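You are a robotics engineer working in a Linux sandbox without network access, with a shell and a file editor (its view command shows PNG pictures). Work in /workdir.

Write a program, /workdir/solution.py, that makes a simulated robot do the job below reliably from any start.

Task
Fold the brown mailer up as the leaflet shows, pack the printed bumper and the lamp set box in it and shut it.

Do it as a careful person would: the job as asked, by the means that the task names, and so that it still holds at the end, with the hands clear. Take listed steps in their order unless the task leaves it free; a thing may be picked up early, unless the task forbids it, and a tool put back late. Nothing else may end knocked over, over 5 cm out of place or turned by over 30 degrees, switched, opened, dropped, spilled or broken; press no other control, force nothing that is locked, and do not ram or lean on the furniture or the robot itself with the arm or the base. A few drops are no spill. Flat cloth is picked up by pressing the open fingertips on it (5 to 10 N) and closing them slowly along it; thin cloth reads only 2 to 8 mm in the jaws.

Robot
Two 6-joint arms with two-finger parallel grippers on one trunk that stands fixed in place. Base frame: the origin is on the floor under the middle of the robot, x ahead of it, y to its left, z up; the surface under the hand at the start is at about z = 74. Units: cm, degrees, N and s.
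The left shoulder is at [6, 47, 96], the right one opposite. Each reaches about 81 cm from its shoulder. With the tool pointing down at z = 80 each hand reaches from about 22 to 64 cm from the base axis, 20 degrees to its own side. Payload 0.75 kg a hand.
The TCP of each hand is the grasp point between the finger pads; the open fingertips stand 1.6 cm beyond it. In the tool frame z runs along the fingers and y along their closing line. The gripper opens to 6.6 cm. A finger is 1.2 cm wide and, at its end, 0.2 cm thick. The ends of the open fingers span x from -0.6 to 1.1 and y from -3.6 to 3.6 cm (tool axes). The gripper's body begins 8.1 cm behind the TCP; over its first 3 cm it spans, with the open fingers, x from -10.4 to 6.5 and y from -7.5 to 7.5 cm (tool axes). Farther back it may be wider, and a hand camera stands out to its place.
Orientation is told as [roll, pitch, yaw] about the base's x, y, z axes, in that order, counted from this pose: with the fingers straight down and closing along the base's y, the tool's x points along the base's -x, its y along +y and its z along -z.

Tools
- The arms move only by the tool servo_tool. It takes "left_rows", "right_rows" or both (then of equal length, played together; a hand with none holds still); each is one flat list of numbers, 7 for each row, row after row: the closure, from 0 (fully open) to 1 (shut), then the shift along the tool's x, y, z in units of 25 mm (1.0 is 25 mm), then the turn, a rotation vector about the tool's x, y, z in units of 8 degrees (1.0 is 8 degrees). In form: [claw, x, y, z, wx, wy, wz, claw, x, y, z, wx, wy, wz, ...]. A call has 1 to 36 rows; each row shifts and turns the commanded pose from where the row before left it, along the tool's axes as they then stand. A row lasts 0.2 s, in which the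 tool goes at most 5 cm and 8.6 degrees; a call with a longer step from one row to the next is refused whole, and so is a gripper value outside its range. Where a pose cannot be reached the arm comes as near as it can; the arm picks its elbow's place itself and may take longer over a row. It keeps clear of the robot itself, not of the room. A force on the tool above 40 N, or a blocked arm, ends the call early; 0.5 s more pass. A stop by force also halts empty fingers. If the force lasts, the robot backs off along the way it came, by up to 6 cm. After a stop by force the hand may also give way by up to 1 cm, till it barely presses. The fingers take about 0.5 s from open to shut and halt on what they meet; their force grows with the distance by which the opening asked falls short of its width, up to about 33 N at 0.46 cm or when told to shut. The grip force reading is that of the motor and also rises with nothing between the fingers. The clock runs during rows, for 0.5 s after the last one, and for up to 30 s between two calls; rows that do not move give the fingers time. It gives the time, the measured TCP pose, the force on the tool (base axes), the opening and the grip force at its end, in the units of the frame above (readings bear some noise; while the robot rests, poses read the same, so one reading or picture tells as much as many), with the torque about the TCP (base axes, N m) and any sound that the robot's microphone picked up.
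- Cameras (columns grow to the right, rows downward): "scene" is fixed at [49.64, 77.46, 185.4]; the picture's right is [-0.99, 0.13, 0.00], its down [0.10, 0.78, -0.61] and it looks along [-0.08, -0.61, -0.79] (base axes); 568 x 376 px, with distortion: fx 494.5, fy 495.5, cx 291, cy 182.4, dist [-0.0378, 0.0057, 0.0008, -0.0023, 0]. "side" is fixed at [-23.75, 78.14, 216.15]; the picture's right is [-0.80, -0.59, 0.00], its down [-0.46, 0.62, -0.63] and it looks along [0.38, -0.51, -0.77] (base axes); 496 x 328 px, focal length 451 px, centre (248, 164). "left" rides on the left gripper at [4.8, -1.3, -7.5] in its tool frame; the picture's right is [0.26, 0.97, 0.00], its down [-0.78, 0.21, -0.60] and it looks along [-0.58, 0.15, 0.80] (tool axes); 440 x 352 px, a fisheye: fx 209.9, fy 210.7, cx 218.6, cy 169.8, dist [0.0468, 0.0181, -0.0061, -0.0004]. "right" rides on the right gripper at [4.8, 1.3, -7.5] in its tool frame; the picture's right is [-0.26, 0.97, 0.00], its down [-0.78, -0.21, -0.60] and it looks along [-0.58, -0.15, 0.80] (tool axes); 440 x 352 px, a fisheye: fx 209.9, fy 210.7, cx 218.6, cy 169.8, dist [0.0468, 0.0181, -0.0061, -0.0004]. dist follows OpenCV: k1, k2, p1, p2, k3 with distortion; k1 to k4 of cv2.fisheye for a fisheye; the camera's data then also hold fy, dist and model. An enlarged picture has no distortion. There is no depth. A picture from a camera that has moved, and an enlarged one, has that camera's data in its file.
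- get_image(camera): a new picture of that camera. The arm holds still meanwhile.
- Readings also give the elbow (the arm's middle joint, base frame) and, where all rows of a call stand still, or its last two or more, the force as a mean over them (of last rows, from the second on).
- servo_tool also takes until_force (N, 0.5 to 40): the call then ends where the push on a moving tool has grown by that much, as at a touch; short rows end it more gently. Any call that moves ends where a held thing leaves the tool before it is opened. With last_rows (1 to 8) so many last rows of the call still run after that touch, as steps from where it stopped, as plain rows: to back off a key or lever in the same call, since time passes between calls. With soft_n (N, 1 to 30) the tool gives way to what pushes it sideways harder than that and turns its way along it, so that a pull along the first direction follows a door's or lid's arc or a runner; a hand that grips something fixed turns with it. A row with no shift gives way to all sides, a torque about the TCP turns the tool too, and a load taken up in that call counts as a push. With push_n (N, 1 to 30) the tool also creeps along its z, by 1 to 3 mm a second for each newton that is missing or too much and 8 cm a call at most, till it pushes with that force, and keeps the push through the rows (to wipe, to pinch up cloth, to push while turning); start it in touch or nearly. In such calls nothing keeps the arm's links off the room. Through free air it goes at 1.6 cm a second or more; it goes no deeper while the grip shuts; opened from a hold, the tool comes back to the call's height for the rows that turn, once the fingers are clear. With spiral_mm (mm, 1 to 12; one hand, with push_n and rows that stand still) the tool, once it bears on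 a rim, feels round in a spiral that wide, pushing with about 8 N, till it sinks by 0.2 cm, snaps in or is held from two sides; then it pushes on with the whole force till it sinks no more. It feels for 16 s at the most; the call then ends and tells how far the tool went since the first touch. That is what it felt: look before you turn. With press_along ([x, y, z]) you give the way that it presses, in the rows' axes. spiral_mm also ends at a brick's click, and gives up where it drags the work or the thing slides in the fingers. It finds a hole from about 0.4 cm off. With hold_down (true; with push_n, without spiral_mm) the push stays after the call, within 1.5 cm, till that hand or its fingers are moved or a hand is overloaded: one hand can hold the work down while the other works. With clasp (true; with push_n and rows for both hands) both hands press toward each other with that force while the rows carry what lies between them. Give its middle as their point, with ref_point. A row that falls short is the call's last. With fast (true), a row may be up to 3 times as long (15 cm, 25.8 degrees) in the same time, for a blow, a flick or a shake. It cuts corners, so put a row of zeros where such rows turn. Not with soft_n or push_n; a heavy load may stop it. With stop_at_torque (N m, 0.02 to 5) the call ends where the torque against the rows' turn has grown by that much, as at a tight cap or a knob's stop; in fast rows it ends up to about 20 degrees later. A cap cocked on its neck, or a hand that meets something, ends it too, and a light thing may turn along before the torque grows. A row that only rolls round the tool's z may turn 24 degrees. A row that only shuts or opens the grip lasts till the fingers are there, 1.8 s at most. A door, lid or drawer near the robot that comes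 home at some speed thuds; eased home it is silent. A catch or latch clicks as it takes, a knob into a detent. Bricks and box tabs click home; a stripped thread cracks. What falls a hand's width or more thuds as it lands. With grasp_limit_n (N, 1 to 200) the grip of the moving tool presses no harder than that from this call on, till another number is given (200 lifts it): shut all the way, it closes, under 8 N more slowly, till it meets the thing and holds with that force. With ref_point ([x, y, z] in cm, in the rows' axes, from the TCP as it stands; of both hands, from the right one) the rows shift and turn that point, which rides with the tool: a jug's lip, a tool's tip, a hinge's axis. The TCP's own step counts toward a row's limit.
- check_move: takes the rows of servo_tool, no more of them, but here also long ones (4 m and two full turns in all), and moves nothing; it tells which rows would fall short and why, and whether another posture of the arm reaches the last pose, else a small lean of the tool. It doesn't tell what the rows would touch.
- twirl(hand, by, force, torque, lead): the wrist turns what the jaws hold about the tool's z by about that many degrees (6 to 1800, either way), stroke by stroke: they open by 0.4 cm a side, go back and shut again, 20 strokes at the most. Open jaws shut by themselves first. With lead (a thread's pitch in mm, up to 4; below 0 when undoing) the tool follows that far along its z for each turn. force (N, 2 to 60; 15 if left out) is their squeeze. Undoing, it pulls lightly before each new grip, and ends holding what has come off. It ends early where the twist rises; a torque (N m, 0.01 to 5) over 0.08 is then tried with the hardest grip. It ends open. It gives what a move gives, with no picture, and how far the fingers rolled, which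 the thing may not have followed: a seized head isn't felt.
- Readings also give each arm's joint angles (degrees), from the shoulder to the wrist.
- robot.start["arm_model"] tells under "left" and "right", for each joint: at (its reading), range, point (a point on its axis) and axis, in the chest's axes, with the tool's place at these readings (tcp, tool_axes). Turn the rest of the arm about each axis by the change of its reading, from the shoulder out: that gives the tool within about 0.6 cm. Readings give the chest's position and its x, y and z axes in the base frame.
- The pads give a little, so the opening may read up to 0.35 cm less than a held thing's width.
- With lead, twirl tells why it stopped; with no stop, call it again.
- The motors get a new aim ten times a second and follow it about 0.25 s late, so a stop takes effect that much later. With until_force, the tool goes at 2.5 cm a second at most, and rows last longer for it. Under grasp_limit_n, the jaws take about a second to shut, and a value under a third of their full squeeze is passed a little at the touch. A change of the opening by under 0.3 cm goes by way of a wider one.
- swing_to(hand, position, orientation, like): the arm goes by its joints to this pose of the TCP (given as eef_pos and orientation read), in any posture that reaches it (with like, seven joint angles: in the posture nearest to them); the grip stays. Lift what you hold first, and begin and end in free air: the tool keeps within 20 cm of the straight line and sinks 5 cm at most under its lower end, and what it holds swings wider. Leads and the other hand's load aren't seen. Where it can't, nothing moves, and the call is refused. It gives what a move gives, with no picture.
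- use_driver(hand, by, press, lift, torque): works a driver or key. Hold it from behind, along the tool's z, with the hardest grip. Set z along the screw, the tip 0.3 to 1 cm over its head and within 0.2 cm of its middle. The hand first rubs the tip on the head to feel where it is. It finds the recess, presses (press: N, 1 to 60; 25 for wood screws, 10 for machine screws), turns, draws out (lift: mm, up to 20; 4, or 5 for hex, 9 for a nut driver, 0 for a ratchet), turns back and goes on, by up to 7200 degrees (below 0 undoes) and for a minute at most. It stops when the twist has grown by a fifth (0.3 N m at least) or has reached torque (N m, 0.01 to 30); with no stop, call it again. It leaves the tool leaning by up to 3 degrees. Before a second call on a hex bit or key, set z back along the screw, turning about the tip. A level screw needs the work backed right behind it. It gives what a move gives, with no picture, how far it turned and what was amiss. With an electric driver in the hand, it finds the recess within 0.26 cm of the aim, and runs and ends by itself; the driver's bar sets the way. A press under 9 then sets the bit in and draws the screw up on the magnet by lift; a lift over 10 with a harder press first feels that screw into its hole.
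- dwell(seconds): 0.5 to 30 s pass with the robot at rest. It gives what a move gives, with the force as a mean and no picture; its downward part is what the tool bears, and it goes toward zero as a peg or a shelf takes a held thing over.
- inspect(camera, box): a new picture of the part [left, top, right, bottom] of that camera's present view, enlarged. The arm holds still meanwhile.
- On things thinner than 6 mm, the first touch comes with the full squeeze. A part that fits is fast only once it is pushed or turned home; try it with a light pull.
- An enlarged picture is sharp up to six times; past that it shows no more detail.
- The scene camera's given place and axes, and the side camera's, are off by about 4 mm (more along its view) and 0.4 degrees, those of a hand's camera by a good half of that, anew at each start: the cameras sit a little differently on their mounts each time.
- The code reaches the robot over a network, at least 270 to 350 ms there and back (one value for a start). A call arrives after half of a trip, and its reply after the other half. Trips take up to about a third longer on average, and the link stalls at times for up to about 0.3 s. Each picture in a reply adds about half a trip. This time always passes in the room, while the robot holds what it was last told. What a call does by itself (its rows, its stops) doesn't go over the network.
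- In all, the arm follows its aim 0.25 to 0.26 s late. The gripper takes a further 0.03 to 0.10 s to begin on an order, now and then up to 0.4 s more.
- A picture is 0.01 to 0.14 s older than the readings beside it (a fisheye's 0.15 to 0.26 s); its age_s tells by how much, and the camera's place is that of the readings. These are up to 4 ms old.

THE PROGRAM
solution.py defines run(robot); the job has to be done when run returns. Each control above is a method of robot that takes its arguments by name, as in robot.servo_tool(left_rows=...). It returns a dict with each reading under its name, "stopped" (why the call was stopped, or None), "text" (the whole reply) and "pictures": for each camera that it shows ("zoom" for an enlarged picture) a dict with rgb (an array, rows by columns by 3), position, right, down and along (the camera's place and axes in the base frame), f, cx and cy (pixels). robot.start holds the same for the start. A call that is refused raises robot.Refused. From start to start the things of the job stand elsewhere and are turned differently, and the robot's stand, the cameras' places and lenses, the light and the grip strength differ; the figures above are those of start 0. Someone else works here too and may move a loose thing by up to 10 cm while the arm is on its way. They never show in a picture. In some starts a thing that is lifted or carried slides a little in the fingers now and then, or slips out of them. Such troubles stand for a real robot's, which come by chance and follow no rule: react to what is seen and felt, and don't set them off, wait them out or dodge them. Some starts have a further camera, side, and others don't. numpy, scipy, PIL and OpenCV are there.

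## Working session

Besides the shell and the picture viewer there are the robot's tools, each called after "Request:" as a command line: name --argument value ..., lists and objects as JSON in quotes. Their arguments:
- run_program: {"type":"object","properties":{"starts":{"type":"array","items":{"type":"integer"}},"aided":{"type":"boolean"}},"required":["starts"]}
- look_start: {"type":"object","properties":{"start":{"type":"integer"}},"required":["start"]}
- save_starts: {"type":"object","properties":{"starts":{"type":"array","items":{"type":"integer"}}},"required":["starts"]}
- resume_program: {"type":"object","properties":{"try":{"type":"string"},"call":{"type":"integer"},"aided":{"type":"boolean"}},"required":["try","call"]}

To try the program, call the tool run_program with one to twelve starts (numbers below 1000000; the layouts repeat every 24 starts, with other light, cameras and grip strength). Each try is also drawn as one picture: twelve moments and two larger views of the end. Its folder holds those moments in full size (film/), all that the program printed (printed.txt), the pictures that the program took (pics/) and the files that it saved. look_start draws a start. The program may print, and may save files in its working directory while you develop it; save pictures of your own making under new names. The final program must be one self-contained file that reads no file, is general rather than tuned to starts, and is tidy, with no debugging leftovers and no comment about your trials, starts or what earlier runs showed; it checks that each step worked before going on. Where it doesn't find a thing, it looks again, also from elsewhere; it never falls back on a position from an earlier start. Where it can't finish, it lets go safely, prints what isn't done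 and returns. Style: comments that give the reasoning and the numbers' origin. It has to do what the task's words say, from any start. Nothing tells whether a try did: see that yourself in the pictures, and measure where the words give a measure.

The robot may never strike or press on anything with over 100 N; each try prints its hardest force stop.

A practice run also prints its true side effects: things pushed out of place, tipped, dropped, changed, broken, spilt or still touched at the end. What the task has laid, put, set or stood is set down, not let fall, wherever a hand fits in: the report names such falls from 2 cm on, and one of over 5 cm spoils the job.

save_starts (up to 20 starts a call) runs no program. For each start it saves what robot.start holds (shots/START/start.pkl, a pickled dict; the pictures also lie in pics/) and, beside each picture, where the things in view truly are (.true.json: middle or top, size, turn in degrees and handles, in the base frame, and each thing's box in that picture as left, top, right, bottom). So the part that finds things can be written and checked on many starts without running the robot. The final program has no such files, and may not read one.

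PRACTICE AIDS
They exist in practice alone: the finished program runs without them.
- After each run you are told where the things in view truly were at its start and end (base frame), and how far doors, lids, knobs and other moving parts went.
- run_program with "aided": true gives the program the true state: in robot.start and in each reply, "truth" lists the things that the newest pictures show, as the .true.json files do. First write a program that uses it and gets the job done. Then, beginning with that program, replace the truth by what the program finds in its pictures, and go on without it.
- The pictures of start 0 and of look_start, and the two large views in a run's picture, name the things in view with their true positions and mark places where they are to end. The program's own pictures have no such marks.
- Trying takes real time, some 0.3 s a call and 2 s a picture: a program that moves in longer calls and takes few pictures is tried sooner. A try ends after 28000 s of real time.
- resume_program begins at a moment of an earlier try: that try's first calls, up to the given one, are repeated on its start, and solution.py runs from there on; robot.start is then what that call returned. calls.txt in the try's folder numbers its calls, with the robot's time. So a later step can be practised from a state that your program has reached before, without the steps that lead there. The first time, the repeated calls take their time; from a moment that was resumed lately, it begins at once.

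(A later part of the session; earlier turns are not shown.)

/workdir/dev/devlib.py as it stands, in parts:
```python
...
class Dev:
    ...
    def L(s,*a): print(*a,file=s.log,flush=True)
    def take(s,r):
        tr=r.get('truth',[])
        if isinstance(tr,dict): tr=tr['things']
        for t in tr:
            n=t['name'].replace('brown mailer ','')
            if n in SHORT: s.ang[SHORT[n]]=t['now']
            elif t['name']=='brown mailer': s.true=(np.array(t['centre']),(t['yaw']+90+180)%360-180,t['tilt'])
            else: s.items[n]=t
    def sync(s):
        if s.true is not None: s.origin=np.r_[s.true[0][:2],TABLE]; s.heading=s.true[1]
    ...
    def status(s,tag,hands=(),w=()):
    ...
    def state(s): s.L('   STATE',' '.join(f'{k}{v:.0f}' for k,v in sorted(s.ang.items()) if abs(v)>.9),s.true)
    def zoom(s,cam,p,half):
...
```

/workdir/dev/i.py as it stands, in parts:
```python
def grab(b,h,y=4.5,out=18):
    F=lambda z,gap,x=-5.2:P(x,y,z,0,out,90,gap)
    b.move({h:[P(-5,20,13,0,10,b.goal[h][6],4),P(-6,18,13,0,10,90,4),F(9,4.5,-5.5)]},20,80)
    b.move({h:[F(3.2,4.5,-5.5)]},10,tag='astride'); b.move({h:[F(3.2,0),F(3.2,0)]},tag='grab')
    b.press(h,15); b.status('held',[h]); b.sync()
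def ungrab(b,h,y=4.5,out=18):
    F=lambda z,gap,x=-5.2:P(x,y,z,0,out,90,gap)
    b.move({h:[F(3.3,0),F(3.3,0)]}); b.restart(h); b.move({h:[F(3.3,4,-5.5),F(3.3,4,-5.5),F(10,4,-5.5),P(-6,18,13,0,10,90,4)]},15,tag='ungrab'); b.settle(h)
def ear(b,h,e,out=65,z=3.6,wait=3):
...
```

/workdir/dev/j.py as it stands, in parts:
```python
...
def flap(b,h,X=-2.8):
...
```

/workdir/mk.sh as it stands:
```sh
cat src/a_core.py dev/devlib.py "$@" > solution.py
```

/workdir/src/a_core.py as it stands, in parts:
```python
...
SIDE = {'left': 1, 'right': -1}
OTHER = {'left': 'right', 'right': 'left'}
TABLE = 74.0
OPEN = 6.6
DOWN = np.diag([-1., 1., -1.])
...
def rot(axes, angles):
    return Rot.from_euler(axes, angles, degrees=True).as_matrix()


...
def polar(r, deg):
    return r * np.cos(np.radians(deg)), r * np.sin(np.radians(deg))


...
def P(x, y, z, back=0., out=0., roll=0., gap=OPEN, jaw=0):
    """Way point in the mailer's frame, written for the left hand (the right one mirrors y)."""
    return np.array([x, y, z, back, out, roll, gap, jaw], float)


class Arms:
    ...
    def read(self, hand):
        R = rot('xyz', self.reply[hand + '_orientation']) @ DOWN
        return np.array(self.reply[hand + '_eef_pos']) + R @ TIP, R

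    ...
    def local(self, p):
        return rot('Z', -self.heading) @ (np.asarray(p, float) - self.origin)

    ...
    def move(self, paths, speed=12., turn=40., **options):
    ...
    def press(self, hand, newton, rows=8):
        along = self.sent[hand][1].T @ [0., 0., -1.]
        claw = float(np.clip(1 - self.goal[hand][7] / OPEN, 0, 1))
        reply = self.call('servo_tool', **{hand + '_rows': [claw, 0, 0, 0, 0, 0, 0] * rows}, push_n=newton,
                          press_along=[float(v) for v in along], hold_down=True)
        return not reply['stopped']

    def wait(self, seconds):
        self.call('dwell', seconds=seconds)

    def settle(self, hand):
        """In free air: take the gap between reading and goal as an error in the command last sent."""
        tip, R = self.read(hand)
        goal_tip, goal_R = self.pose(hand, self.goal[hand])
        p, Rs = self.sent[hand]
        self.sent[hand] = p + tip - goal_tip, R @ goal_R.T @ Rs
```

```bash
cd /workdir && for f in dev/devlib.py dev/g.py dev/h.py dev/i.py dev/j.py dev/r1.py dev/r2.py dev/mock.py; do echo "#### $f"; cat $f; done
```

```text
#### dev/devlib.py


# ---------------------------------------------------------------- dev only
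from scipy.spatial import cKDTree
import sys
SHORT={'front wall':'F','back wall':'B','lid':'lid','tuck flap':'tuck'}
for s_ in('left','right'):
    for a_,b_ in(('front ear','fe'),('back ear','be'),('outer wall','o'),('wall top','t'),('inner wall','i'),('lid wing','w')): SHORT[s_+' '+a_]=s_[0].upper()+b_
def _grid(xs,ys,ds,st=1.2):
    g=[np.linspace(a,b,max(2,int(np.ceil(abs(b-a)/st))+1)) for a,b in(xs,ys,ds)]
    G=np.stack(np.meshgrid(*g,indexing='ij'),-1); m=np.ones(G.shape[:3],bool); m[1:-1,1:-1,1:-1]=0
    return G[m]*[1,1,-1]
BODYP={'rail':np.r_[_grid((-2.2,2.0),(-7.5,7.5),(9,11.5)),_grid((-3.3,3.3),(-3.5,3.5),(9,11.5))],'cam':_grid((4.1,6.5),(-2.5,2.5),(8.7,11)),
       'big':np.r_[_grid((-10.9,-6.5),(-2.5,2.5),(10.5,15.5)),_grid((-6.5,-3),(-2,2),(13,15.5))],'wrist':_grid((-3,3),(-3,3),(11.5,23),1.5)}
def hand_pts(h,tip,R,gap):
    o={k:tip+v@R.T for k,v in BODYP.items()}
    f=[(x,s*(gap/2+y),-d) for d in np.arange(3,9.1,1) for s in(1,-1) for x in np.linspace(-min(3,.55+.38*d),min(3,.55+.28*d),4) for y in(.087*d,min(2.6,.2+.43*d))]
    o['fing']=tip+np.array(f)@R.T
    q,_=ik(h,tip,R); az,up=np.radians([-SIDE[h]*q[0],q[1]+11.31]); E=np.array([6,47*SIDE[h],96])+UPPER*np.array([np.sin(up)*np.cos(az),np.sin(up)*np.sin(az),np.cos(up)])
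    W=tip-R@TIP-HAND*R[:,2]; u=unit(W-E); a=unit(np.cross(u,[0,0,1])); c=np.cross(u,a)
    o['arm']=np.array([E+(W-E)*t+2.8*(a*np.cos(k)+c*np.sin(k)) for t in np.linspace(0,1,12) for k in np.arange(6)*1.047])
    return o
def panel_pts(A):
    g=lambda k:A.get(k,0.)
    def rect(T,x0,x1,y0,y1,keep=None):
        p=_grid((x0,x1),(y0,y1),(0,0),0.9)
        if keep: p=p[keep(p)]
        return p@T[0].T+T[1]
    def hinge(T,ax,pt,a):
        R=Rot.from_rotvec(np.radians(a)*np.array(ax,float)).as_matrix(); pt=np.array(pt,float); return T[0]@R,T[0]@(pt-R@pt)+T[1]
    I=(np.eye(3),np.array([0,0,.15])); F=hinge(I,(0,1,0),(-5.15,0,0),g('F')); B=hinge(I,(0,-1,0),(5.15,0,0),g('B')); L=hinge(B,(0,-1,0),(10.93,0,0),g('lid')); K=hinge(L,(0,-1,0),(20.9,0,0),g('tuck'))
    o={'F':rect(F,-10.92,-5.15,-8.5,8.5),'B':rect(B,5.15,10.93,-8.5,8.5),'lid':rect(L,10.93,20.9,-7.7,7.7),'tuck':rect(K,20.9,26,-7.5,7.5)}
    for n,s in(('L',1),('R',-1)):
        o[n+'fe']=rect(hinge(F,(s,0,0),(0,8.5*s,0),g(n+'fe')),-10.7,-5.5,8.5*s,13*s); o[n+'be']=rect(hinge(B,(s,0,0),(0,8.5*s,0),g(n+'be')),5.5,10.7,8.5*s,13*s)
        o[n+'w']=rect(hinge(L,(s,0,0),(0,7.7*s,0),g(n+'w')),11.2,20.5,7.7*s,12*s,lambda p:abs(p[:,1])-7.7<(p[:,0]-11)*.9)
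        O=hinge(I,(s,0,0),(0,8.82*s,0),g(n+'o')); T=hinge(O,(s,0,0),(0,14.63*s,0),g(n+'t')); N=hinge(T,(s,0,0),(0,15.31*s,0),g(n+'i'))
        o[n+'o']=rect(O,-5.15,5.15,8.82*s,14.63*s); o[n+'i']=rect(N,-4.9,4.9,15.31*s,20.9*s)
    return o
class Dev:
    """mixin: logs, truth, clearance"""
    def __init__(s,robot):
        s.log=open('log.txt','a'); s.ang={}; s.n=0; s.true=None; s.items={}; s.tag=''; s.quiet=False; s.warn=[]; s.shown={}
        s.cams=dict(robot.start.get('pictures',{})); super().__init__(robot); s.take(robot.start); s.shown=dict(s.ang)
    def L(s,*a): print(*a,file=s.log,flush=True)
    def take(s,r):
        tr=r.get('truth',[])
        if isinstance(tr,dict): tr=tr['things']
        for t in tr:
            n=t['name'].replace('brown mailer ','')
            if n in SHORT: s.ang[SHORT[n]]=t['now']
            elif t['name']=='brown mailer': s.true=(np.array(t['centre']),(t['yaw']+90+180)%360-180,t['tilt'])
            else: s.items[n]=t
    def sync(s):
        if s.true is not None: s.origin=np.r_[s.true[0][:2],TABLE]; s.heading=s.true[1]
    def call(s,name,**k):
        r=super().call(name,**k); s.n+=1; s.take(r)
        if r.get('stopped') or 'short' in r.get('text',''): s.L('   STOP',s.n,r.get('stopped'),[l[:200] for l in r['text'].split('\n') if 'short' in l])
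        for l in r.get('text','').split('\n'):
            if 'sound' in l or 'click' in l: s.L('   SOUND',s.n,l[:100])
        return r
    def follow(s,steps,tag='',**k):
        w=[]; N=len(next(iter(steps.values()))); hh=(99,''); tb=(99,'')
        for h in steps:
            Q=[ik(h,*s.pose(h,g)) for g in steps[h]]; q=np.array([x[0] for x in Q]); d=max(x[1] for x in Q)
            if d>59.8 or abs(q[:,5]).max()>168 or abs(q[:,3]).max()>168 or q[:,1].max()>68 or q[:,4].min()<8 or q[:,4].max()>122 or q[:,2].max()>165: w.append(f'IK {h[0]} d{d:.1f} {q.min(0).round().astype(int).tolist()} {q.max(0).round().astype(int).tolist()}')
        for i in sorted(set(range(0,N,2))|{N-1}):
            Pn={}
            for h in SIDE:
                g=steps[h][i] if h in steps else s.goal[h]; Pn[h]=hand_pts(h,*s.pose(h,g),g[7])
            nm={h:np.concatenate([[k_]*len(v) for k_,v in Pn[h].items()]) for h in SIDE}; A={h:np.vstack(list(Pn[h].values())) for h in SIDE}
            d,j=cKDTree(A['left']).query(A['right'],distance_upper_bound=4); m=d.argmin()
            if d[m]<hh[0]: hh=(d[m],f"{nm['left'][j[m]]}/{nm['right'][m]}@{i}/{N}")
            for h in steps:
                m=A[h][:,2].argmin()
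                if nm[h][m]!='fing' and A[h][m,2]-TABLE<tb[0]: tb=(A[h][m,2]-TABLE,h[0]+nm[h][m])
        if hh[0]<2.2: w.append(f'HH {hh[0]:.1f} {hh[1]}')
        if tb[0]<1.0: w.append(f'TB {tb[0]:.1f} {tb[1]}')
        if s.true is not None:
            pp=panel_pts(s.ang); Rb=rot('Z',s.true[1]); ob=np.r_[s.true[0][:2],TABLE]
            pn=np.concatenate([[n]*len(p) for n,p in pp.items()]); T=cKDTree(np.vstack(list(pp.values()))); worst={}
            for i in sorted(set(range(0,N,2))|{N-1}):
                for h in steps:
                    for k_,v in hand_pts(h,*s.pose(h,steps[h][i]),steps[h][i][7]).items():
                        pl=np.maximum(v[:,0]-17.5,v[:,2]-84).min()
                        if pl<1: worst[h[0]+k_+'~plat']=min(worst.get(h[0]+k_+'~plat',(9,0)),(pl,i))
                        if k_=='fing': continue
                        d,j=T.query((v-ob)@Rb,distance_upper_bound=3); m=d.argmin()
                        if d[m]<0.9: n=f'{h[0]}{k_}~{pn[j[m]]}'; worst[n]=min(worst.get(n,(9,0)),(d[m],i))
            w+=[f'{n} {d:.1f}@{i}/{N}' for n,(d,i) in worst.items()]
        ok=super().follow(steps,**k)
        if tag or w or not ok or any(abs(v-s.shown.get(k,0))>3 for k,v in s.ang.items()): s.status(tag,list(steps),w)
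        return ok
    def status(s,tag,hands=(),w=()):
        r=s.reply; t=f"{s.n} {tag}"; f=lambda v,n=1:','.join(f'{x:.{n}f}' for x in v)
        for h in hands:
            p,R=s.read(h); Z=rot('Z',-s.heading)
            t+=f" |{h[0]} {f(s.local(p))} e{f(Z@(p-s.goal[h][:3]))} F{f(Z@r[h+'_contact_force'],0)} w{r[h+'_width']:.1f}"
        if s.true is not None:
            t+=f" |box {f(s.local(s.true[0])[:2])} {s.true[1]-s.heading:.0f}"+(f" t{s.true[2]}" if s.true[2] else '')
            t+=''.join(f' {k}{v:.0f}' for k,v in sorted(s.ang.items()) if abs(v-s.shown.get(k,0))>1.4)
            s.shown.update({k:v for k,v in s.ang.items() if abs(v-s.shown.get(k,0))>1.4})
        s.L(t+(' !! '+'; '.join(w) if w else ''))
    def state(s): s.L('   STATE',' '.join(f'{k}{v:.0f}' for k,v in sorted(s.ang.items()) if abs(v)>.9),s.true)
    def zoom(s,cam,p,half):
        if cam not in s.cams:
            try: s.cams[cam]=s.call('get_image',camera=cam)['pictures'][cam]
            except Exception: return
        c=s.cams[cam];d=s.world(p)-c['position'];z=d@c['along']
        u=c['cx']+c['f']*(d@c['right'])/z;v=c['cy']+c['f']*(d@c['down'])/z;w=half*c['f']/z
        H,Wd=c['rgb'].shape[:2]
        r=s.call('inspect',camera=cam,box=[int(max(0,u-1.5*w)),int(max(0,v-w)),int(min(Wd,u+1.5*w)),int(min(H,v+w))])
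        cv2.imwrite(f'z{s.n:03d}.png',r['pictures']['zoom']['rgb'][:,:,::-1])
    def pic(s,cam):
        r=s.call('get_image',camera=cam); cv2.imwrite(f'z{s.n:03d}.png',r['pictures'][cam]['rgb'][:,:,::-1])
#### dev/g.py
class Bot(Dev,Arms): pass
CX=35.5
def both(b,path,*a,**k): return b.move({'left':path,'right':path},*a,**k)
def hold(b,h,x,y,out=15,roll=0,back=0,gap=0,n=15):
    o=(back,out,roll,gap)
    b.move({h:[P(x,y,8,*o)]},20); b.move({h:[P(x,y,1.5,*o),P(x,y,1.4,*o)]},12); b.move({h:[P(x,y,0.3,*o)]},3)
    b.press(h,n); b.status('held',[h]); b.sync(); b.held=(h,x,y,o)
def unhold(b,z=9):
    h,x,y,o=b.held
    b.move({h:[P(x,y,z,*o)]},12,tag='unhold'); b.settle(h)
def drag(b,x=CX,y=0,a=0,Y=11.5):
    b.sync(); F=lambda z:P(0,Y,z,0,8,0,0)
    both(b,[F(10)],20); both(b,[F(1.5)],15); both(b,[F(-0.5)],3,tag='dpress'); b.sync()
    b.origin=np.array([x,y,TABLE]); b.heading=a
    both(b,[F(-0.5)],5,15,tag='dragged')
    if type(b.robot).__name__=='M': b.robot.r['truth'][0].update(centre=[x,y,74.1],yaw=a-90)
    both(b,[F(5)],10); b.sync()
#### dev/h.py
def framed(tip,R,gap,jaw=0,near=0.):
    back,out,roll=Rot.from_matrix(R@DOWN).as_euler('YXZ',degrees=True)
    return P(*tip,back,-out,(roll-near+180)%360-180+near,gap,jaw)
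def on_ear(e,th,ph,sg,gap=0,r=2.3,rho=2.1,back=0):
    c,s=polar(1,th); up,n,Y=np.array([e*c,0,s]),np.array([-e*s,0,c]),np.array([0,1.,0])
    c,s=polar(1,ph); u,m=c*Y+s*n,c*n-s*Y
    c,s=polar(1,sg); z=-(c*u+s*up)
    return framed(np.array([5.15*e,8.5,.15])+r*up+rho*u-back*z,np.c_[np.cross(-m,z),-m,z],gap,0,-60*e)
WALL={-1:dict(sg=46,th=[0,50,90,110,140],ph=[85,85,0,-25,-40]),1:dict(sg=35,th=[0,20,60,90,110,140],ph=[80,75,38,-5,-45,-55])}
def wall(b,h,e,top=140):
    o=OTHER[h]; W=WALL[e]; sg=W['sg']; X=7.5*e
    b.move({h:[P(X,16,10,0,8,0)],o:[P(4*e,8,10,0,18,0,0)]},20)
    hold(b,o,4*e,5,out=18,n=17)
    F=lambda y,z,gap=OPEN:P(X,y,z,0,8,0,gap,1); E=13.15; d=1.3; L=4.65
    b.move({h:[F(E+1.2,5)]},20); b.move({h:[F(E+1.2,1.2)]},10); b.move({h:[F(E+1.0,0)]},2,tag='touch')
    b.move({h:[F(E,0.05),F(E-d,0.35)]},3,tag='preload')
    b.move({h:[F(8.5+polar(L,f)[0]-d,0.35+polar(L,f)[1]) for f in np.linspace(0,42,7)[1:]]},5,tag='lift')
    b.move({h:[F(9.6,3.3,4.5),F(9.3,2.4,3)]},5,tag='up')
    g=on_ear(e,0,W['ph'][0],sg); g1=g.copy(); g1[6:]=3,1; g1[1]+=.3
    b.move({h:[g1]},6,tag='spin'); b.move({h:[g,g]},6,tag='pinch')
    unhold(b,7); b.move({o:[P(0,17.5,7,0,20,0,0)]},20); b.move({o:[P(0,17.5,1.5,0,20,0,0)]},12); b.move({o:[P(0,17.5,.3,0,20,0,0)]},3); b.press(o,17); b.held=(o,0,17.5,(0,20,0,0))
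    G=lambda th,**k:on_ear(e,th,np.interp(th,W['th'],W['ph']),sg,**k)
    for a in range(0,top,20): b.move({h:[G(t) for t in np.linspace(a,min(top,a+20),5)[1:]]},6,40,tag='over')

    b.wait(25); b.status('held')
    b.move({h:[G(t) for t in np.linspace(top,84,12)[1:]]},6,40,tag='back')
    b.move({h:[G(84,gap=2.5),G(84,gap=2.5),G(84,gap=2.5,back=7)]},10,tag='free'); b.settle(h)
    unhold(b,9)

#### dev/i.py
def grab(b,h,y=4.5,out=18):
    F=lambda z,gap,x=-5.2:P(x,y,z,0,out,90,gap)
    b.move({h:[P(-5,20,13,0,10,b.goal[h][6],4),P(-6,18,13,0,10,90,4),F(9,4.5,-5.5)]},20,80)
    b.move({h:[F(3.2,4.5,-5.5)]},10,tag='astride'); b.move({h:[F(3.2,0),F(3.2,0)]},tag='grab')
    b.press(h,15); b.status('held',[h]); b.sync()
def ungrab(b,h,y=4.5,out=18):
    F=lambda z,gap,x=-5.2:P(x,y,z,0,out,90,gap)
    b.move({h:[F(3.3,0),F(3.3,0)]}); b.restart(h); b.move({h:[F(3.3,4,-5.5),F(3.3,4,-5.5),F(10,4,-5.5),P(-6,18,13,0,10,90,4)]},15,tag='ungrab'); b.settle(h)
def ear(b,h,e,out=65,z=3.6,wait=3):
    x0=5.28
    def B(ph,rho=None):
        y,n=polar(rho or np.interp(ph,[90,180],[3.2,2.3]),ph)
        return P(e*(x0-n),8.5+y,z,-5*e,out,-90,np.clip(n+np.interp(ph,[60,90,110],[2.8,1.5,.15]),0,OPEN),-e)
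    s=B(-50,4.5); s1=s.copy(); s1[1:3]=17,6
    b.move({h:[P(-3,20,13,0,10,b.goal[h][6],0),P(-3,20,13,0,10,-90,0)]*int(abs(b.goal[h][6]+90)>20)+[s1]},20,80); b.settle(h); b.move({h:[s]},10)
    b.move({h:[B(p) for p in(-30,-10,10,30)]},5,tag='break')
    b.move({h:[B(p) for p in(50,70,90)]},5,tag='sweep')
    b.move({h:[B(p) for p in(110,130,150)]},5,tag='sweep')
    c=P(e*(x0-.3),6.2,z,-5*e,out,-90,0); b.move({h:[c,c,c]},4,tag='clamp'); b.wait(wait)
    b.move({h:[B(150),B(130),B(110),B(95),P(e*2.2,11,z+1,-5*e,out,-90,5,-e),P(e*2.2,16,7,-5*e,out,-90,3,-e)]},8,tag='free')
#### dev/j.py
def lag(b,h):
    return rot('Z',-b.heading)@(b.read(h)[0]-b.goal[h][:3])*[1,SIDE[h],1]
def lift_edge(b,h,X,E,L,roll,d=1.3):
    """returns where the edge was felt"""
    mock=type(b.robot).__name__=='M'; z0=0
    F=lambda y,z,gap=OPEN:P(X,y,z0+z,0,8,roll,gap,1 if roll==0 else -1)
    b.move({h:[F(E+1.5,4)]},20); b.move({h:[F(E+1.5,1.2)]},10)
    for aim in np.arange(-.5,-2.1,-.5):
        b.move({h:[F(E+1.3,aim)]},3,tag='touch')
        if lag(b,h)[2]>.45 or mock: break
    z0=aim+lag(b,h)[2]+.5*mock
    for aim in np.arange(E-.6,E-2.5,-.4):
        b.move({h:[F(E+1.2,-.1)]*int(aim==E-.6)+[F(aim,-.05)]},3,tag='seek')
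        if lag(b,h)[1]>.7 or mock: break
    E=aim+lag(b,h)[1]+0.15+.45*mock; b.L('   edge',round(E,2),'z0',round(z0,2))
    b.move({h:[F(E-d,0.25)]},3,tag='preload')
    b.move({h:[F(E-L+polar(L,f)[0]-d,0.25+polar(L,f)[1]) for f in np.linspace(0,42,7)[1:]]},5,tag='lift')
    return E
def flap(b,h,X=-2.8):
    F=lambda y,z,gap=OPEN,jaw=-1,out=8,x=None:P(X if x is None else x,y,z,0,out,-180,gap,jaw)
    b.move({h:[P(X,20,14,0,8,b.goal[h][6],OPEN),P(X,20,14,0,8,-180,OPEN)]},20,80)
    E=lift_edge(b,h,X,20.85,5.85,-180); dy=E-20.85
    b.move({h:[F(dy+16.3,4.2,4.5),F(dy+15.9,3.6,3),F(dy+15.6,3.4,0,0),F(dy+15.6,3.4,0,0)]},5,tag='pinch')
    def A(f,al):
        y,z=np.add(polar(6.25,f),polar(3.25,al)); return F(dy+8.82+y,z+.15,0,0,90-al)
    for fs in((10,20,30),(40,50,60),(70,80,90)): b.move({h:[A(f,np.interp(f,[0,90],[82,100])) for f in fs]},6,tag='raise')
    b.zoom('side',(0,-6,5),12)
    def C(ps,rho=4,jaw=-1,gap=3,out=8):
        z,y=polar(rho,ps); return F(dy+8.6-y,6.1+z,gap,jaw,out,-1)
    p=A(90,100); p[6:]=3,-1
    b.move({h:[p,p,C(25)]},5,tag='open')
    for ps in((40,55),(75,95)): b.move({h:[C(p,out=14) for p in ps]},5,tag='roll')
    b.move({h:[C(95,gap=0,out=14),C(95,gap=0,out=14),C(72,gap=0,out=5,jaw=1),C(72,gap=6.6,out=5,jaw=1)]},5,tag='swap')
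    for ps,g in((95,6),(115,4.9),(135,3.7),(155,2.4)): b.move({h:[C(ps,4,1,g,3)]},5,tag='roll')
    b.zoom('side',(0,-6,5),12)
    c=F(dy+8.5,2.3,0,0,0,-1); b.move({h:[c,c,c]},4,tag='clamp'); b.zoom('side',(0,-6,5),12)
    b.move({h:[F(dy+8.5,2.3,3,0,0,-1),F(dy+8.5,2.3,3,0,0,-1),F(dy+8.5,9,3,0,0,-1),F(20,14,3,0,8,-3)]},10,tag='free')
#### dev/r1.py
def run(robot):
    b=Bot(robot); drag(b,40,0,0); wall(b,'left',-1); b.state()
    b.move({'left':[P(0,18,12,0,10,0,0)]},20)
    drag(b,34,4,0); wall(b,'left',1); b.state()
    b.move({'left':[P(0,19,10,0,20,0,0)]},15,60); drag(b,35.5,-0.5,0,17.5)
    grab(b,'right'); ear(b,'left',-1); b.state(); ear(b,'left',1); b.state()
    b.move({'left':[P(-3,20,13,0,10,-90,0)]},15,60)
    ungrab(b,'right')
    grab(b,'left'); ear(b,'right',-1); b.state(); ear(b,'right',1); b.state(); b.zoom('scene',(0,0,5),18)
    b.move({'right':[P(0,20,12,0,30,-90,3)]},15,60)
    flap(b,'right'); b.state(); b.zoom('scene',(0,0,5),14)
#### dev/r2.py
def run(robot):
    b=Bot(robot); b.sync(); b.pic('scene'); b.state()
    if b.ang['B']<70: return
    b.move({'right':[P(0,20,12,0,30,-90,3)]},15,60); b.settle('right')
    flap(b,'right'); b.state(); b.zoom('scene',(0,0,5),14)
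#### dev/mock.py
# kinematic stand-in: python3 dev/mock.py [start]  (runs solution.py, perfect arms, box fixed)
import sys,os,pickle,json,glob,numpy as np
from scipy.spatial.transform import Rotation as Rot
n=sys.argv[1] if len(sys.argv)>1 else '6'
st=pickle.load(open(f'/workdir/shots/{n}/start.pkl','rb')); D=np.diag([-1.,1,-1])
class M:
    Refused=RuntimeError
    def __init__(s):
        s.start=st; s.r={k:v for k,v in st.items() if k!='pictures'}; s.r['truth']=[{'name':'brown mailer','centre':[float(os.environ.get('CX',36)),0,74.1],'yaw':-90,'tilt':0}]; st['truth']=s.r['truth']; s.r['truth'][0]['centre'][1]=float(os.environ.get('CY',0)); s.r['text']=''; s.r['stopped']=None; s.t=0
    def servo_tool(s,**k):
        for h in('left','right'):
            if h+'_rows' not in k: continue
            p=np.array(s.r[h+'_eef_pos'],float); R=Rot.from_euler('xyz',s.r[h+'_orientation'],degrees=True).as_matrix()@D
            rows=np.array(k[h+'_rows']).reshape(-1,7); assert len(rows)<=36
            for w in rows:
                assert np.linalg.norm(w[1:4])<=2.0 and np.linalg.norm(w[4:])<=1.075,w
                p=p+R@w[1:4]*2.5; R=R@Rot.from_rotvec(np.radians(w[4:]*8)).as_matrix()
            s.r[h+'_eef_pos']=p; s.r[h+'_orientation']=Rot.from_matrix(R@D).as_euler('xyz',degrees=True); s.r[h+'_width']=6.6*(1-w[0])
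        return dict(s.r)
    def dwell(s,**k): return dict(s.r)
    def swing_to(s,hand,position,orientation,**k): s.r[hand+'_eef_pos']=position; s.r[hand+'_orientation']=orientation; return dict(s.r)
    def get_image(s,camera): return dict(s.r,pictures=st['pictures'])
    def inspect(s,camera,box): return dict(s.r,pictures={'zoom':st['pictures']['scene']})
src=open('/workdir/solution.py').read(); os.makedirs('/tmp/mock',exist_ok=True); os.chdir('/tmp/mock')
for f in glob.glob('*'): os.remove(f)
g={}; exec(compile(src,'solution.py','exec'),g); m=M()
for kv in os.environ.get('ANG','').split():
    k,v=kv.split('='); m.r['truth'].append({'name':{b:a for a,b in g['SHORT'].items()}[k],'now':float(v)})
for h in('left','right'):
    if os.environ.get('UP'): m.r[h+'_eef_pos']=st[h+'_eef_pos']=[35,22 if h=='left' else -18,90]
g['run'](m)
for l in open('log.txt'):
    if '!!' in l: print(l.split('|')[0],l.split('!!')[1],end='')
```

```bash
cd /workdir && cat dev/opt.py && ls runs | tail -5 && cat runs/046*/log.txt | head -150
```

```text
import numpy as np
exec(open('/workdir/src/a_core.py').read()); exec(open('/workdir/dev/devlib.py').read())
def ear_pose(e,th,ph,sg,flip,r=2.3,rho=2.1):
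    c,s=polar(1,th); rr=np.array([e*c,0,s]); n=np.array([-e*s,0,c]); Y=np.array([0,1.,0])
    c,s=polar(1,ph); u=c*Y+s*n; m=-s*Y+c*n
    c,s=polar(1,sg); z=-(c*u+s*rr); y=m if flip else -m
    return np.array([5.15*e,8.5,.15])+r*rr+rho*u, np.c_[np.cross(y,z),y,z]
def score(tipl,R,cx,cy=0,A=None,gap=0,a=0):
    Z=rot('Z',a); tip=Z@tipl+[cx,cy,TABLE]; Rw=Z@R; q,d=ik('left',tip,Rw); H=hand_pts('left',tip,Rw,gap)
    body=np.vstack([v for k,v in H.items() if k!='fing']); tb=body[:,2].min()-TABLE
    pl=np.maximum(body[:,0]-17.5,body[:,2]-84).min()
    pc=9
    if A is not None:
        pp=np.vstack(list(panel_pts(A).values()))@Z.T+[cx,cy,TABLE]; pc=min(9,cKDTree(body).query(pp,distance_upper_bound=5)[0].min())
    m=dict(d=(60-d)/1.5,J6=(q[4]-5)/6,J6h=(126-q[4])/5,J5=(175-abs(q[3]))/6,J7=(175-abs(q[5]))/6,J2=(70-q[1])/3,J4=(168-q[2])/4,tb=tb,pl=pl,pc=pc)
    return m,q
044_start6
045_start6
046_start6
047_start6
048_start6
3 dpress |l -0.1,11.8,0.4 e-0.1,0.3,0.9 F-21,17,24 w0.0 |r 0.1,-11.6,0.4 e0.1,-0.1,0.9 F-10,-16,24 w0.0 |box 0.0,0.0 0
4 dragged |l 0.6,11.8,0.4 e0.6,0.3,0.9 F-11,17,18 w0.0 |r -0.6,-10.7,0.5 e-0.6,0.8,1.0 F-18,-11,17 w0.0 |box -0.3,0.6 -3
10 held |r -4.2,-4.6,0.6 e-0.2,0.4,0.3 F-9,-13,21 w0.0 |box 0.2,0.2 0
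13 touch |l -7.5,10.8,0.5 e0.0,-0.1,0.1 F-12,13,10 w6.6 |box 0.1,0.1 0
14 preload |l -7.4,9.7,0.5 e0.1,1.1,-0.3 F-12,21,9 w6.6 |box 0.1,0.1 0
15 lift |l -7.4,8.1,4.1 e0.1,0.8,0.1 F-7,12,1 w6.6 |box 0.1,0.1 0 Lfe48
16 up |l -7.5,8.0,2.4 e-0.0,0.2,-0.2 F1,-2,5 w3.1 |box 0.1,0.1 0 Lfe70
17 spin |l -7.2,8.0,2.1 e0.2,0.5,-0.3 F1,0,4 w3.1 |box 0.1,0.1 0 Lfe80
18 pinch |l -7.3,9.1,2.1 e0.2,0.4,-0.2 F6,-11,-6 w0.2 |box 0.1,0.1 0 Lfe86
19 unhold |r -4.2,-5.0,5.8 e-0.2,-0.0,-1.2 F-1,-1,-9 w0.0 |box 0.1,0.0 0
24 over |l -6.4,8.7,3.1 e0.2,0.0,0.2 F1,-1,-9 w0.2 |box 0.2,0.3 1 t1 F20
25 over |l -5.4,8.6,3.2 e0.2,-0.1,-0.0 F-7,7,1 w0.2 |box 0.1,0.4 1 F40
26 over |l -4.5,9.4,3.0 e0.1,-0.0,-0.0 F13,-12,-7 w0.2 |box -0.1,0.5 2 F61 Lfe66
27 over |l -4.6,10.8,2.3 e0.2,0.4,-0.2 F11,-1,-8 w0.2 |box -0.2,0.5 2 F80 Lfe26
28 over |l -5.2,11.2,2.2 e-0.0,0.7,-0.3 F6,4,-9 w0.2 |box -0.1,0.5 2 F100 Lfe-9
29 over |l -4.8,10.9,2.5 e0.1,0.5,-0.2 F-12,13,8 w0.2 |box 0.1,0.5 2 F121 Lfe-28
30 over |l -4.3,10.4,2.6 e-0.1,0.3,-0.0 F-15,11,9 w0.2 |box 0.2,0.5 1 F139 Lfe-39 Rfe-3
31 held |box 0.3,0.5 1 Rfe-6
32 back |l -4.7,11.0,2.2 e0.3,0.5,-0.3 F-9,7,5 w0.2 |box -0.1,0.5 2 t1 F86 Lfe17 Rfe-1 Ri2 Ro-4
33 free |l -4.5,15.1,7.6 e-0.1,-0.2,0.0 F10,-5,-8 w2.5 |box -0.1,0.5 3 F83 Lfe6 Ro-1
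34 unhold |r 0.1,-17.5,8.0 e0.1,-0.0,-1.0 F-0,-1,-9 w0.0 |box -0.2,0.4 2 Ri0
   STATE F83 Lfe6 Rfe-1 (array([39.7,  1.1, 74.2]), -1.0, 0)
38 dpress |l -0.2,11.6,0.4 e-0.2,0.1,0.9 F-13,13,24 w0.0 |r -0.5,-11.4,0.5 e-0.5,0.1,1.0 F-13,-13,22 w0.0 |box 0.0,-0.1 0
39 dragged |l 0.9,11.2,0.5 e0.9,-0.3,1.0 F11,-7,1 w0.0 |r 0.8,-11.5,0.5 e0.8,-0.0,1.0 F12,10,-1 w0.0 |box 1.6,-0.5 1
45 held |r 3.8,-4.6,0.6 e-0.2,0.4,0.3 F-12,-15,21 w0.0 |box 0.3,0.5 0
48 touch |l 7.6,10.8,0.5 e0.1,-0.0,0.1 F-8,9,8 w6.6 |box 0.1,-0.0 0
49 preload |l 7.7,9.6,0.5 e0.2,1.1,-0.4 F-14,17,5 w6.6 |box 0.1,0.1 0
50 lift |l 7.8,8.0,3.9 e0.3,0.6,-0.1 F1,4,-7 w6.6 |box 0.2,0.1 -1 Lbe50
51 up |l 7.6,8.2,2.2 e0.1,0.4,-0.4 F2,-1,5 w3.0 |box 0.2,0.1 -1 Lbe67
52 spin |l 7.5,8.1,2.2 e0.1,0.4,-0.3 F-20,14,5 w3.0 |box 0.2,0.1 -1
53 pinch |l 7.4,8.6,2.2 e-0.0,-0.2,-0.1 F23,-18,0 w0.2 |box 0.2,0.2 0 Lbe82
54 unhold |r 3.6,-5.2,5.2 e-0.4,-0.2,-1.8 F-1,-1,-9 w0.0 |box 0.2,0.3 0
59 over |l 7.1,9.5,2.8 e0.5,0.5,-0.1 F16,-7,-2 w0.2 |box 0.5,0.9 0 B20 Lbe77
60 over |l 6.6,10.4,3.0 e0.8,0.7,0.0 F14,-4,-5 w0.2 |box 0.5,0.9 0 B39 Lbe58
61 over |l 6.1,11.3,2.7 e0.9,1.1,-0.1 F2,10,10 w0.2 |box 0.5,0.9 1 B58 Lbe40
62 over |l 6.3,11.7,2.3 e1.1,1.1,-0.1 F-8,16,9 w0.2 |box 0.5,0.9 0 B77 Lbe10
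63 over |l 6.5,11.3,2.5 e0.9,0.9,-0.1 F-5,12,8 w0.2 |box 0.4,0.9 1 B98 Lbe-26
64 over |l 6.1,10.6,2.9 e0.8,0.7,0.0 F14,-0,-5 w0.2 |box 0.4,0.9 1 B118 Lbe-50 !! lbig~Lw 0.3@5/6
65 over |l 5.3,10.5,3.0 e0.8,0.8,0.1 F14,1,-5 w0.2 |box 0.4,0.9 1 B138 Lbe-57 Rbe-2 !! lbig~Lw 0.3@3/4
66 held |box 0.2,1.0 1 Rbe-6
67 back |l 6.2,11.8,2.3 e0.9,1.2,-0.2 F11,12,-7 w0.2 |box 0.4,1.0 1 B83 Lbe2 Rbe-1
68 free |l 5.3,16.4,6.4 e-0.0,0.0,-0.0 F9,-4,-10 w2.5 |box 0.2,1.0 2 Lbe-9
69 unhold |r 0.2,-17.4,8.1 e0.2,0.1,-0.9 F-2,-1,-9 w0.0 |box 0.1,0.9 2
   STATE B83 F82 Lbe-9 Lfe6 Rbe-1 Rfe-1 (array([35.7,  5. , 74.1]), 3.0, 0)
73 dpress |l -0.1,17.6,0.3 e-0.1,0.1,0.8 F-11,11,35 w0.0 |r -0.2,-17.2,0.5 e-0.2,0.3,1.0 F-9,-12,22 w0.0 |box 0.0,0.0 0
   STOP 74 stopped in row 2 (left hand): the force on the tool passed its limit at 40 N (the readings are from after the stop); the commanded pose is now the measured one []
74 dragged |l -0.6,22.7,0.4 e0.0,0.0,0.0 F6,-6,2 w0.0 |r 1.0,-11.8,0.5 e0.0,0.0,0.0 F-6,-8,1 w0.0 |box 0.4,5.4 3 !! lbig~Lw 0.3@5/6
75  |l -0.3,18.0,4.8 e-0.3,0.5,-0.2 F-0,1,-8 w0.0 |r -0.1,-17.4,4.8 e-0.1,0.1,-0.2 F10,10,-8 w0.0 |box 0.3,5.3 2 B80 !! lbig~Lw 0.3@2/4
77 astride |r -5.9,-4.4,2.7 e-0.4,0.1,-0.5 F2,3,6 w4.5 |box 0.0,0.0 0
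78 grab |r -5.3,-4.5,2.8 e-0.1,0.0,-0.4 F-10,-13,4 w0.2 |box -0.2,0.0 1 B78 F87
79 held |r -5.0,-4.0,2.7 e0.2,0.5,-0.5 F-8,-12,17 w0.2 |box 0.1,0.4 0
80  |l -9.0,17.2,6.0 e-0.3,0.2,-0.0 F4,-3,5 w0.0 |box 0.0,0.1 0 !! IK l d38.0 [15, 2, 114, 10, 38, -171] [40, 29, 148, 104, 64, 34]
81  |l -8.6,11.5,3.5 e0.2,0.2,-0.1 F-4,4,8 w0.0 |box 0.0,0.1 1 !! IK l d25.4 [19, 31, 142, 107, 64, -172] [28, 36, 146, 117, 64, -172]
82 break |l -5.8,11.4,3.6 e0.1,0.2,-0.1 F-7,4,8 w4.4 |box 0.0,0.1 0 Lfe35 !! IK l d27.8 [25, 36, 137, 112, 62, -171] [28, 36, 141, 116, 63, -167]
83 sweep |l -4.2,8.7,3.7 e0.2,0.2,-0.1 F-6,7,8 w4.7 |box 0.1,0.1 0 Lfe104
84 sweep |l -4.5,6.6,3.5 e0.2,0.4,-0.2 F3,2,5 w1.4 |box 0.2,0.1 0 Lfe170
85 clamp |l -4.4,6.6,3.4 e0.5,0.4,-0.2 F9,-1,3 w0.6 |box 0.1,0.2 1 F90 Lfe172
87 free |l -3.7,16.0,7.3 e0.0,-0.0,0.2 F7,-3,-11 w3.0 |box 0.1,0.3 1 F88 Lfe101
   STATE B77 F88 Lbe-9 Lfe101 Rbe-1 Rfe-1 (array([36. ,  5.5, 74.2]), 3.0, 0)
90 break |l 6.3,11.3,3.8 e0.5,0.1,-0.0 F10,-0,-11 w4.3 |box 0.1,0.3 1 B90 Lbe47
91 sweep |l 4.8,8.6,3.7 e0.4,0.1,-0.1 F8,-1,-9 w4.7 |box 0.1,0.3 1 Lbe106
92 sweep |l 5.1,6.5,3.4 e0.4,0.2,-0.2 F-7,6,7 w1.5 |box 0.1,0.3 1 B93 Lbe159 !! lbig~Lw 0.5@3/4
93 clamp |l 5.5,6.5,3.5 e0.5,0.3,-0.1 F-8,6,8 w0.7 |box 0.2,0.3 1 Lbe172 !! lbig~Lw 0.4@0/3
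95 free |l 3.9,15.8,7.3 e0.2,-0.2,0.1 F9,-4,-11 w3.0 |box 0.2,0.4 1 B81 Lbe100 !! lbig~Lw 0.4@0/10
   STATE B81 F88 Lbe100 Lfe101 Rbe-1 Rfe-1 (array([36.1,  5.6, 74.2]), 3.0, 0)
98 ungrab |r -6.3,-18.3,11.5 e-0.3,-0.3,-1.5 F9,12,-5 w4.0 |box 0.3,0.6 1
99  |l -5.3,4.6,8.9 e0.2,0.1,-0.1 F-6,10,2 w4.5 |box 0.3,0.6 1 F83
100 astride |l -5.4,4.6,2.9 e0.1,0.1,-0.3 F0,-3,6 w4.5 |box 0.3,0.6 1
101 grab |l -4.9,4.7,3.0 e0.3,0.2,-0.2 F-8,9,3 w0.2 |box 0.2,0.4 -1 t1 B78 F89
102 held |l -4.5,4.3,2.8 e0.7,-0.2,-0.4 F-9,11,17 w0.2 |box 0.5,0.1 0 F90
105 break |r -5.9,-11.4,3.5 e0.0,-0.2,-0.3 F-9,-7,8 w4.4 |box -0.0,-0.1 0 Rfe22
106 sweep |r -4.4,-8.6,3.4 e0.0,-0.1,-0.4 F-8,-8,9 w4.7 |box 0.1,-0.1 0 Rfe105
107 sweep |r -4.2,-6.5,3.4 e0.5,-0.2,-0.2 F-5,-8,7 w1.4 |box -0.0,-0.2 -1 Rfe172
108 clamp |r -4.2,-6.5,3.4 e0.8,-0.3,-0.2 F9,6,0 w0.6 |box -0.1,-0.4 -2
110 free |r -3.7,-16.1,7.2 e0.0,-0.1,0.0 F9,6,-11 w3.0 |box -0.1,-0.4 -2 Rfe101
   STATE B78 F90 Lbe100 Lfe100 Rbe-1 Rfe101 (array([36.3,  4.9, 74.2]), 0.0, 0)
113 break |r 6.3,-11.4,3.6 e0.4,-0.1,-0.2 F14,4,-11 w4.3 |box -0.1,-0.5 -2 t1 B93 Rbe46
114 sweep |r 4.7,-8.4,3.6 e0.3,0.1,-0.2 F-10,-8,8 w4.7 |box -0.1,-0.5 -2 B89 Rbe107
115 sweep |r 5.3,-6.7,3.4 e0.6,-0.4,-0.3 F-9,-11,8 w1.4 |box -0.0,-0.5 -2 B93 Rbe158 !! rbig~Rw 0.5@2/4
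116 clamp |r 5.6,-6.6,3.4 e0.7,-0.4,-0.2 F-9,-11,7 w0.6 |box -0.1,-0.5 -2 Rbe172 !! rbig~Rw 0.5@0/3
118 free |r 3.6,-15.9,7.1 e-0.1,0.1,-0.1 F10,6,-11 w3.0 |box -0.0,-0.5 -2 B81 Rbe100 !! rbig~Rw 0.4@0/10
   STATE B81 F90 Lbe100 Lfe100 Rbe100 Rfe101 (array([36.4,  4.8, 74.2]), 0.0, 0)
123 touch |r -2.8,-18.4,0.6 e0.2,0.2,0.1 F-10,-11,9 w6.6 |box -0.0,-0.5 -2
124 preload |r -2.5,-18.1,0.5 e0.5,-1.8,-0.4 F-17,-33,15 w6.6 |box 0.1,-0.5 -1
125 lift |r -2.9,-13.2,8.7 e0.1,-0.0,-0.2 F-2,-2,-7 w6.6 |box 0.1,-0.4 -1 Ri14 Rt-2
126 raise |r -2.8,-12.1,9.2 e0.2,-0.1,-0.3 F-10,-13,1 w3.0 |box 0.2,-0.4 -1
127 raise |r -2.9,-11.0,9.8 e0.1,-0.1,-0.2 F-10,-14,-0 w0.0 |box 0.2,-0.4 -1
128 raise |r -2.8,-9.2,10.0 e0.2,-0.1,-0.2 F-10,-14,0 w0.0 |box 0.2,-0.4 -1
130 roll |r -0.8,-7.7,9.8 e0.2,-0.2,-0.3 F-12,-15,0 w0.0 |box 0.2,-0.4 -1
131 roll |r -0.8,-6.6,9.3 e0.2,-0.1,-0.3 F-13,-16,1 w0.0 |box 0.2,-0.4 -1
132 roll |r -0.9,-5.8,8.6 e0.1,-0.2,-0.4 F-12,-18,0 w0.0 |box 0.2,-0.4 -1
133 open |r -0.9,-7.7,6.7 e0.1,-0.1,-0.3 F1,2,5 w6.0 |box 0.2,-0.4 -1
134 roll |r -0.9,-7.7,5.3 e0.1,-0.1,-0.3 F2,3,5 w6.0 |box 0.2,-0.4 -1
135 roll |r -0.9,-7.3,4.0 e0.1,-0.0,-0.3 F-11,-14,4 w5.0 |box 0.2,-0.4 -1
136 roll |r -1.0,-7.6,2.8 e0.0,-0.1,-0.3 F1,3,5 w3.9 |box 0.2,-0.4 -1 !! HH 2.2 cam/rail@0/2
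137 roll |r -0.9,-8.1,2.0 e0.1,-0.1,-0.3 F3,3,5 w2.7 |box 0.2,-0.4 -1
138 roll |r -0.8,-8.6,1.6 e0.2,-0.2,-0.4 F12,17,-7 w1.7 |box 0.2,-0.4 -1
140 clamp |r -0.8,-8.9,1.6 e0.2,-0.4,-0.5 F12,14,0 w0.3 |box 0.2,-0.4 -1 Rfe93
142 free |r -0.6,-8.9,8.5 e0.4,-0.4,-0.5 F0,-1,-8 w3.0 |box 0.2,-0.5 -1
   STATE B81 F90 Lbe100 Lfe100 Rbe100 Rfe93 Ri14 Rt-1 (array([36.6,  4.8, 74.2]), 1.0, 0)
```

```bash
cd /workdir && cat > dev/g.py <<'EOF'
class Bot(Dev,Arms): pass
CX=36
def ismock(b): return type(b.robot).__name__=='M'
def both(b,path,*a,**k): return b.move({'left':path,'right':path},*a,**k)
def lag(b,h):
    return rot('Z',-b.heading)@(b.read(h)[0]-b.goal[h][:3])*[1,SIDE[h],1]
def hold(b,h,x,y,out=15,roll=0,back=0,gap=0,n=15):
    o=(back,out,roll,gap)
    b.move({h:[P(x,y,7,*o),P(x,y,1.5,*o),P(x,y,1.0,*o),P(x,y,0.6,*o),P(x,y,0.3,*o)]},20)
    b.press(h,n); b.status('held',[h]); b.sync(); b.held=(h,x,y,o)
def unhold(b,z=9):
    h,x,y,o=b.held
    b.move({h:[P(x,y,z,*o)]},12,tag='unhold'); b.settle(h)
def drag(b,x=CX,y=0,a=0,Y=11.5):
    b.sync(); F=lambda z:P(0,Y,z,0,8,0,0)
    both(b,[F(10),F(1.5),F(1),F(.4),F(-.2)],20,tag='dpress'); b.sync()
    for i in range(3):
        t=np.array([x,y,TABLE]); d=t-np.r_[b.true[0][:2],TABLE]; da=a-b.true[1]
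        if np.linalg.norm(d)<.8 and abs(da)<2.5: break
        b.origin=b.origin+d; b.heading+=da
        both(b,[F(-0.2)],6,18,tag='dragged')
        if ismock(b): b.robot.r['truth'][0].update(centre=[x,y,74.1],yaw=a-90); b.take(b.robot.r)
    both(b,[F(5)],10); b.sync()
def lift_edge(b,h,X,E,L,roll,d=1.3):
    """returns where the edge was felt"""
    mock=ismock(b); z0=0
    F=lambda y,z,gap=OPEN:P(X,y,z0+z,0,8,roll,gap,1 if roll==0 else -1)
    b.move({h:[F(E+1.5,5),F(E+1.5,1.2),F(E+1.5,.6)]},20)
    for aim in np.arange(-.5,-2.1,-.5):
        b.move({h:[F(E+1.3,aim)]},3,tag='touch')
        if lag(b,h)[2]>.45 or mock: break
    z0=aim+lag(b,h)[2]+.5*mock
    for aim in np.arange(E-.6,E-2.5,-.4):
        b.move({h:[F(E+1.2,-.1)]*int(aim==E-.6)+[F(aim,-.05)]},3,tag='seek')
        if lag(b,h)[1]>.7 or mock: break
    E=aim+lag(b,h)[1]+0.15+.45*mock; b.L('   edge',round(E,2),'z0',round(z0,2))
    b.move({h:[F(E-d,0.1)]+[F(E-L+polar(L,f)[0]-d,0.1+polar(L,f)[1]) for f in np.linspace(0,42,7)]},5,tag='lift')
    return E
EOF
cat > dev/h.py <<'EOF'
def framed(tip,R,gap,jaw=0,near=0.):
    back,out,roll=Rot.from_matrix(R@DOWN).as_euler('YXZ',degrees=True)
    return P(*tip,back,-out,(roll-near+180)%360-180+near,gap,jaw)
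def on_ear(e,th,ph,sg,gap=0,jaw=0,r=2.3,rho=2.1,back=0,dy=0):
    c,s=polar(1,th); up,n,Y=np.array([e*c,0,s]),np.array([-e*s,0,c]),np.array([0,1.,0])
    c,s=polar(1,ph); u,m=c*Y+s*n,c*n-s*Y
    c,s=polar(1,sg); z=-(c*u+s*up)
    return framed(np.array([5.15*e,8.5+dy,.15])+r*up+rho*u-back*z,np.c_[np.cross(-m,z),-m,z],gap,jaw,-60*e)
WALL={-1:dict(sg=48,th=[0,50,90,110,140],ph=[85,85,0,-25,-40]),1:dict(sg=35,th=[0,30,60,90,110,140],ph=[80,72,38,-5,-45,-55])}
def wall(b,h,e,top=140):
    o=OTHER[h]; W=WALL[e]; sg=W['sg']; X=7.5*e; s1=15
    b.move({h:[P(X,16,10,0,8,0)],o:[P(4*e,8,10,0,18,0,0)]},20)
    hold(b,o,4*e,5,out=18,n=17)
    F=lambda y,z,gap=OPEN:P(X,y,z,0,8,0,gap,1)
    dy=lift_edge(b,h,X,13.15,4.65,0)-13.15
    g=on_ear(e,0,82,s1,dy=dy); g1=on_ear(e,0,82,s1,3,1,dy=dy+.3)
    b.move({h:[F(9.6+dy,3.3,4.5),F(9.3+dy,2.4,3),g1,g,g]},6,tag='pinch')
    unhold(b,7); hold(b,o,0,17.5,20,n=17)
    dy=b.local(b.read(h)[0])[1]*SIDE[h]-g[1]+dy; dy=0
    A=lambda th,*a:on_ear(e,th,np.interp(th,[0,30],[82,np.interp(30,W['th'],W['ph'])]),*a,dy=dy)
    b.move({h:[A(t,s1) for t in(10,20,30,40,50,62,62,62)]},6,tag='first')
    b.move({h:[A(t,s1) for t in(50,40,30)]+[A(30,s1,1.2,1),A(30,s1,1.2,1)]},6,tag='loose')
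    b.move({h:[A(30,(s1+sg)/2,1.2,1),A(30,sg,1.2,1),A(30,sg),A(30,sg)]},6,tag='again')
    G=lambda th,**k:on_ear(e,th,np.interp(th,W['th'],W['ph']),sg,dy=dy,**k)
    for a in ((30,90),(90,top)): b.move({h:[G(t) for t in np.arange(a[0]+5,a[1]+1,5)]},6,40,tag='over')
    b.wait(6); b.status('held')
    b.move({h:[G(t) for t in np.linspace(top,84,12)[1:]]},6,40,tag='back')
    b.move({h:[G(84,gap=2.5),G(84,gap=2.5),G(84,gap=2.5,back=7)]},10,tag='free'); b.settle(h)
    unhold(b,9)
EOF
python3 - <<'EOF'
s=open('/workdir/dev/j.py').read()
s=s[s.index('def flap'):]
open('/workdir/dev/j.py','w').write(s)
EOF
cat > dev/r1.py <<'EOF'
def run(robot):
    b=Bot(robot); drag(b,36,1,0); wall(b,'left',-1); b.state()
    b.move({'left':[P(0,18,12,0,10,0,0)]},20)
    wall(b,'left',1); b.state()
    if not ismock(b) and min(b.ang['F'],b.ang['B'])<70: return
    b.move({'left':[P(0,19,10,0,20,0,0)]},15,60)
    grab(b,'right'); ear(b,'left',-1); b.state(); ear(b,'left',1); b.state()
    b.move({'left':[P(-3,20,13,0,10,-90,0)]},15,60)
    ungrab(b,'right')
    grab(b,'left'); ear(b,'right',-1); b.state(); ear(b,'right',1); b.state()
    b.move({'right':[P(0,20,12,0,30,-90,3)]},15,60); b.L('MARK',b.n)
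    flap(b,'right'); b.state(); b.zoom('scene',(0,0,5),14)
EOF
sh mk.sh dev/g.py dev/h.py dev/i.py dev/j.py dev/r1.py; CX=36 CY=1 python3 dev/mock.py
```

```text
30 lift   HH 2.2 rail/rail@7/8
97 raise   HH 1.7 cam/rail@2/3
99 open   HH 1.4 cam/rail@0/6
101 roll   HH 1.1 cam/rail@3/4
102 swap   HH 1.0 cam/rail@0/9
103 roll   HH 1.9 cam/rail@1/2
104 roll   HH 1.3 cam/rail@1/2
105 roll   HH 1.5 cam/rail@0/2
106 roll   HH 2.1 cam/rail@0/1
108 clamp   HH 1.9 cam/rail@2/4
110 free   HH 1.9 cam/rail@0/14
```

```bash
cd /workdir && sed -i 's/y=4.5,out=18/y=4.5,out=25/' dev/i.py && sh mk.sh dev/g.py dev/h.py dev/i.py dev/j.py dev/r1.py; CX=36 CY=1 python3 dev/mock.py
```

```text
30 lift   HH 2.2 rail/rail@7/8
99 open   HH 1.4 cam/rail@2/6
101 roll   HH 1.5 cam/rail@3/4
102 swap   HH 1.7 cam/rail@4/9
```

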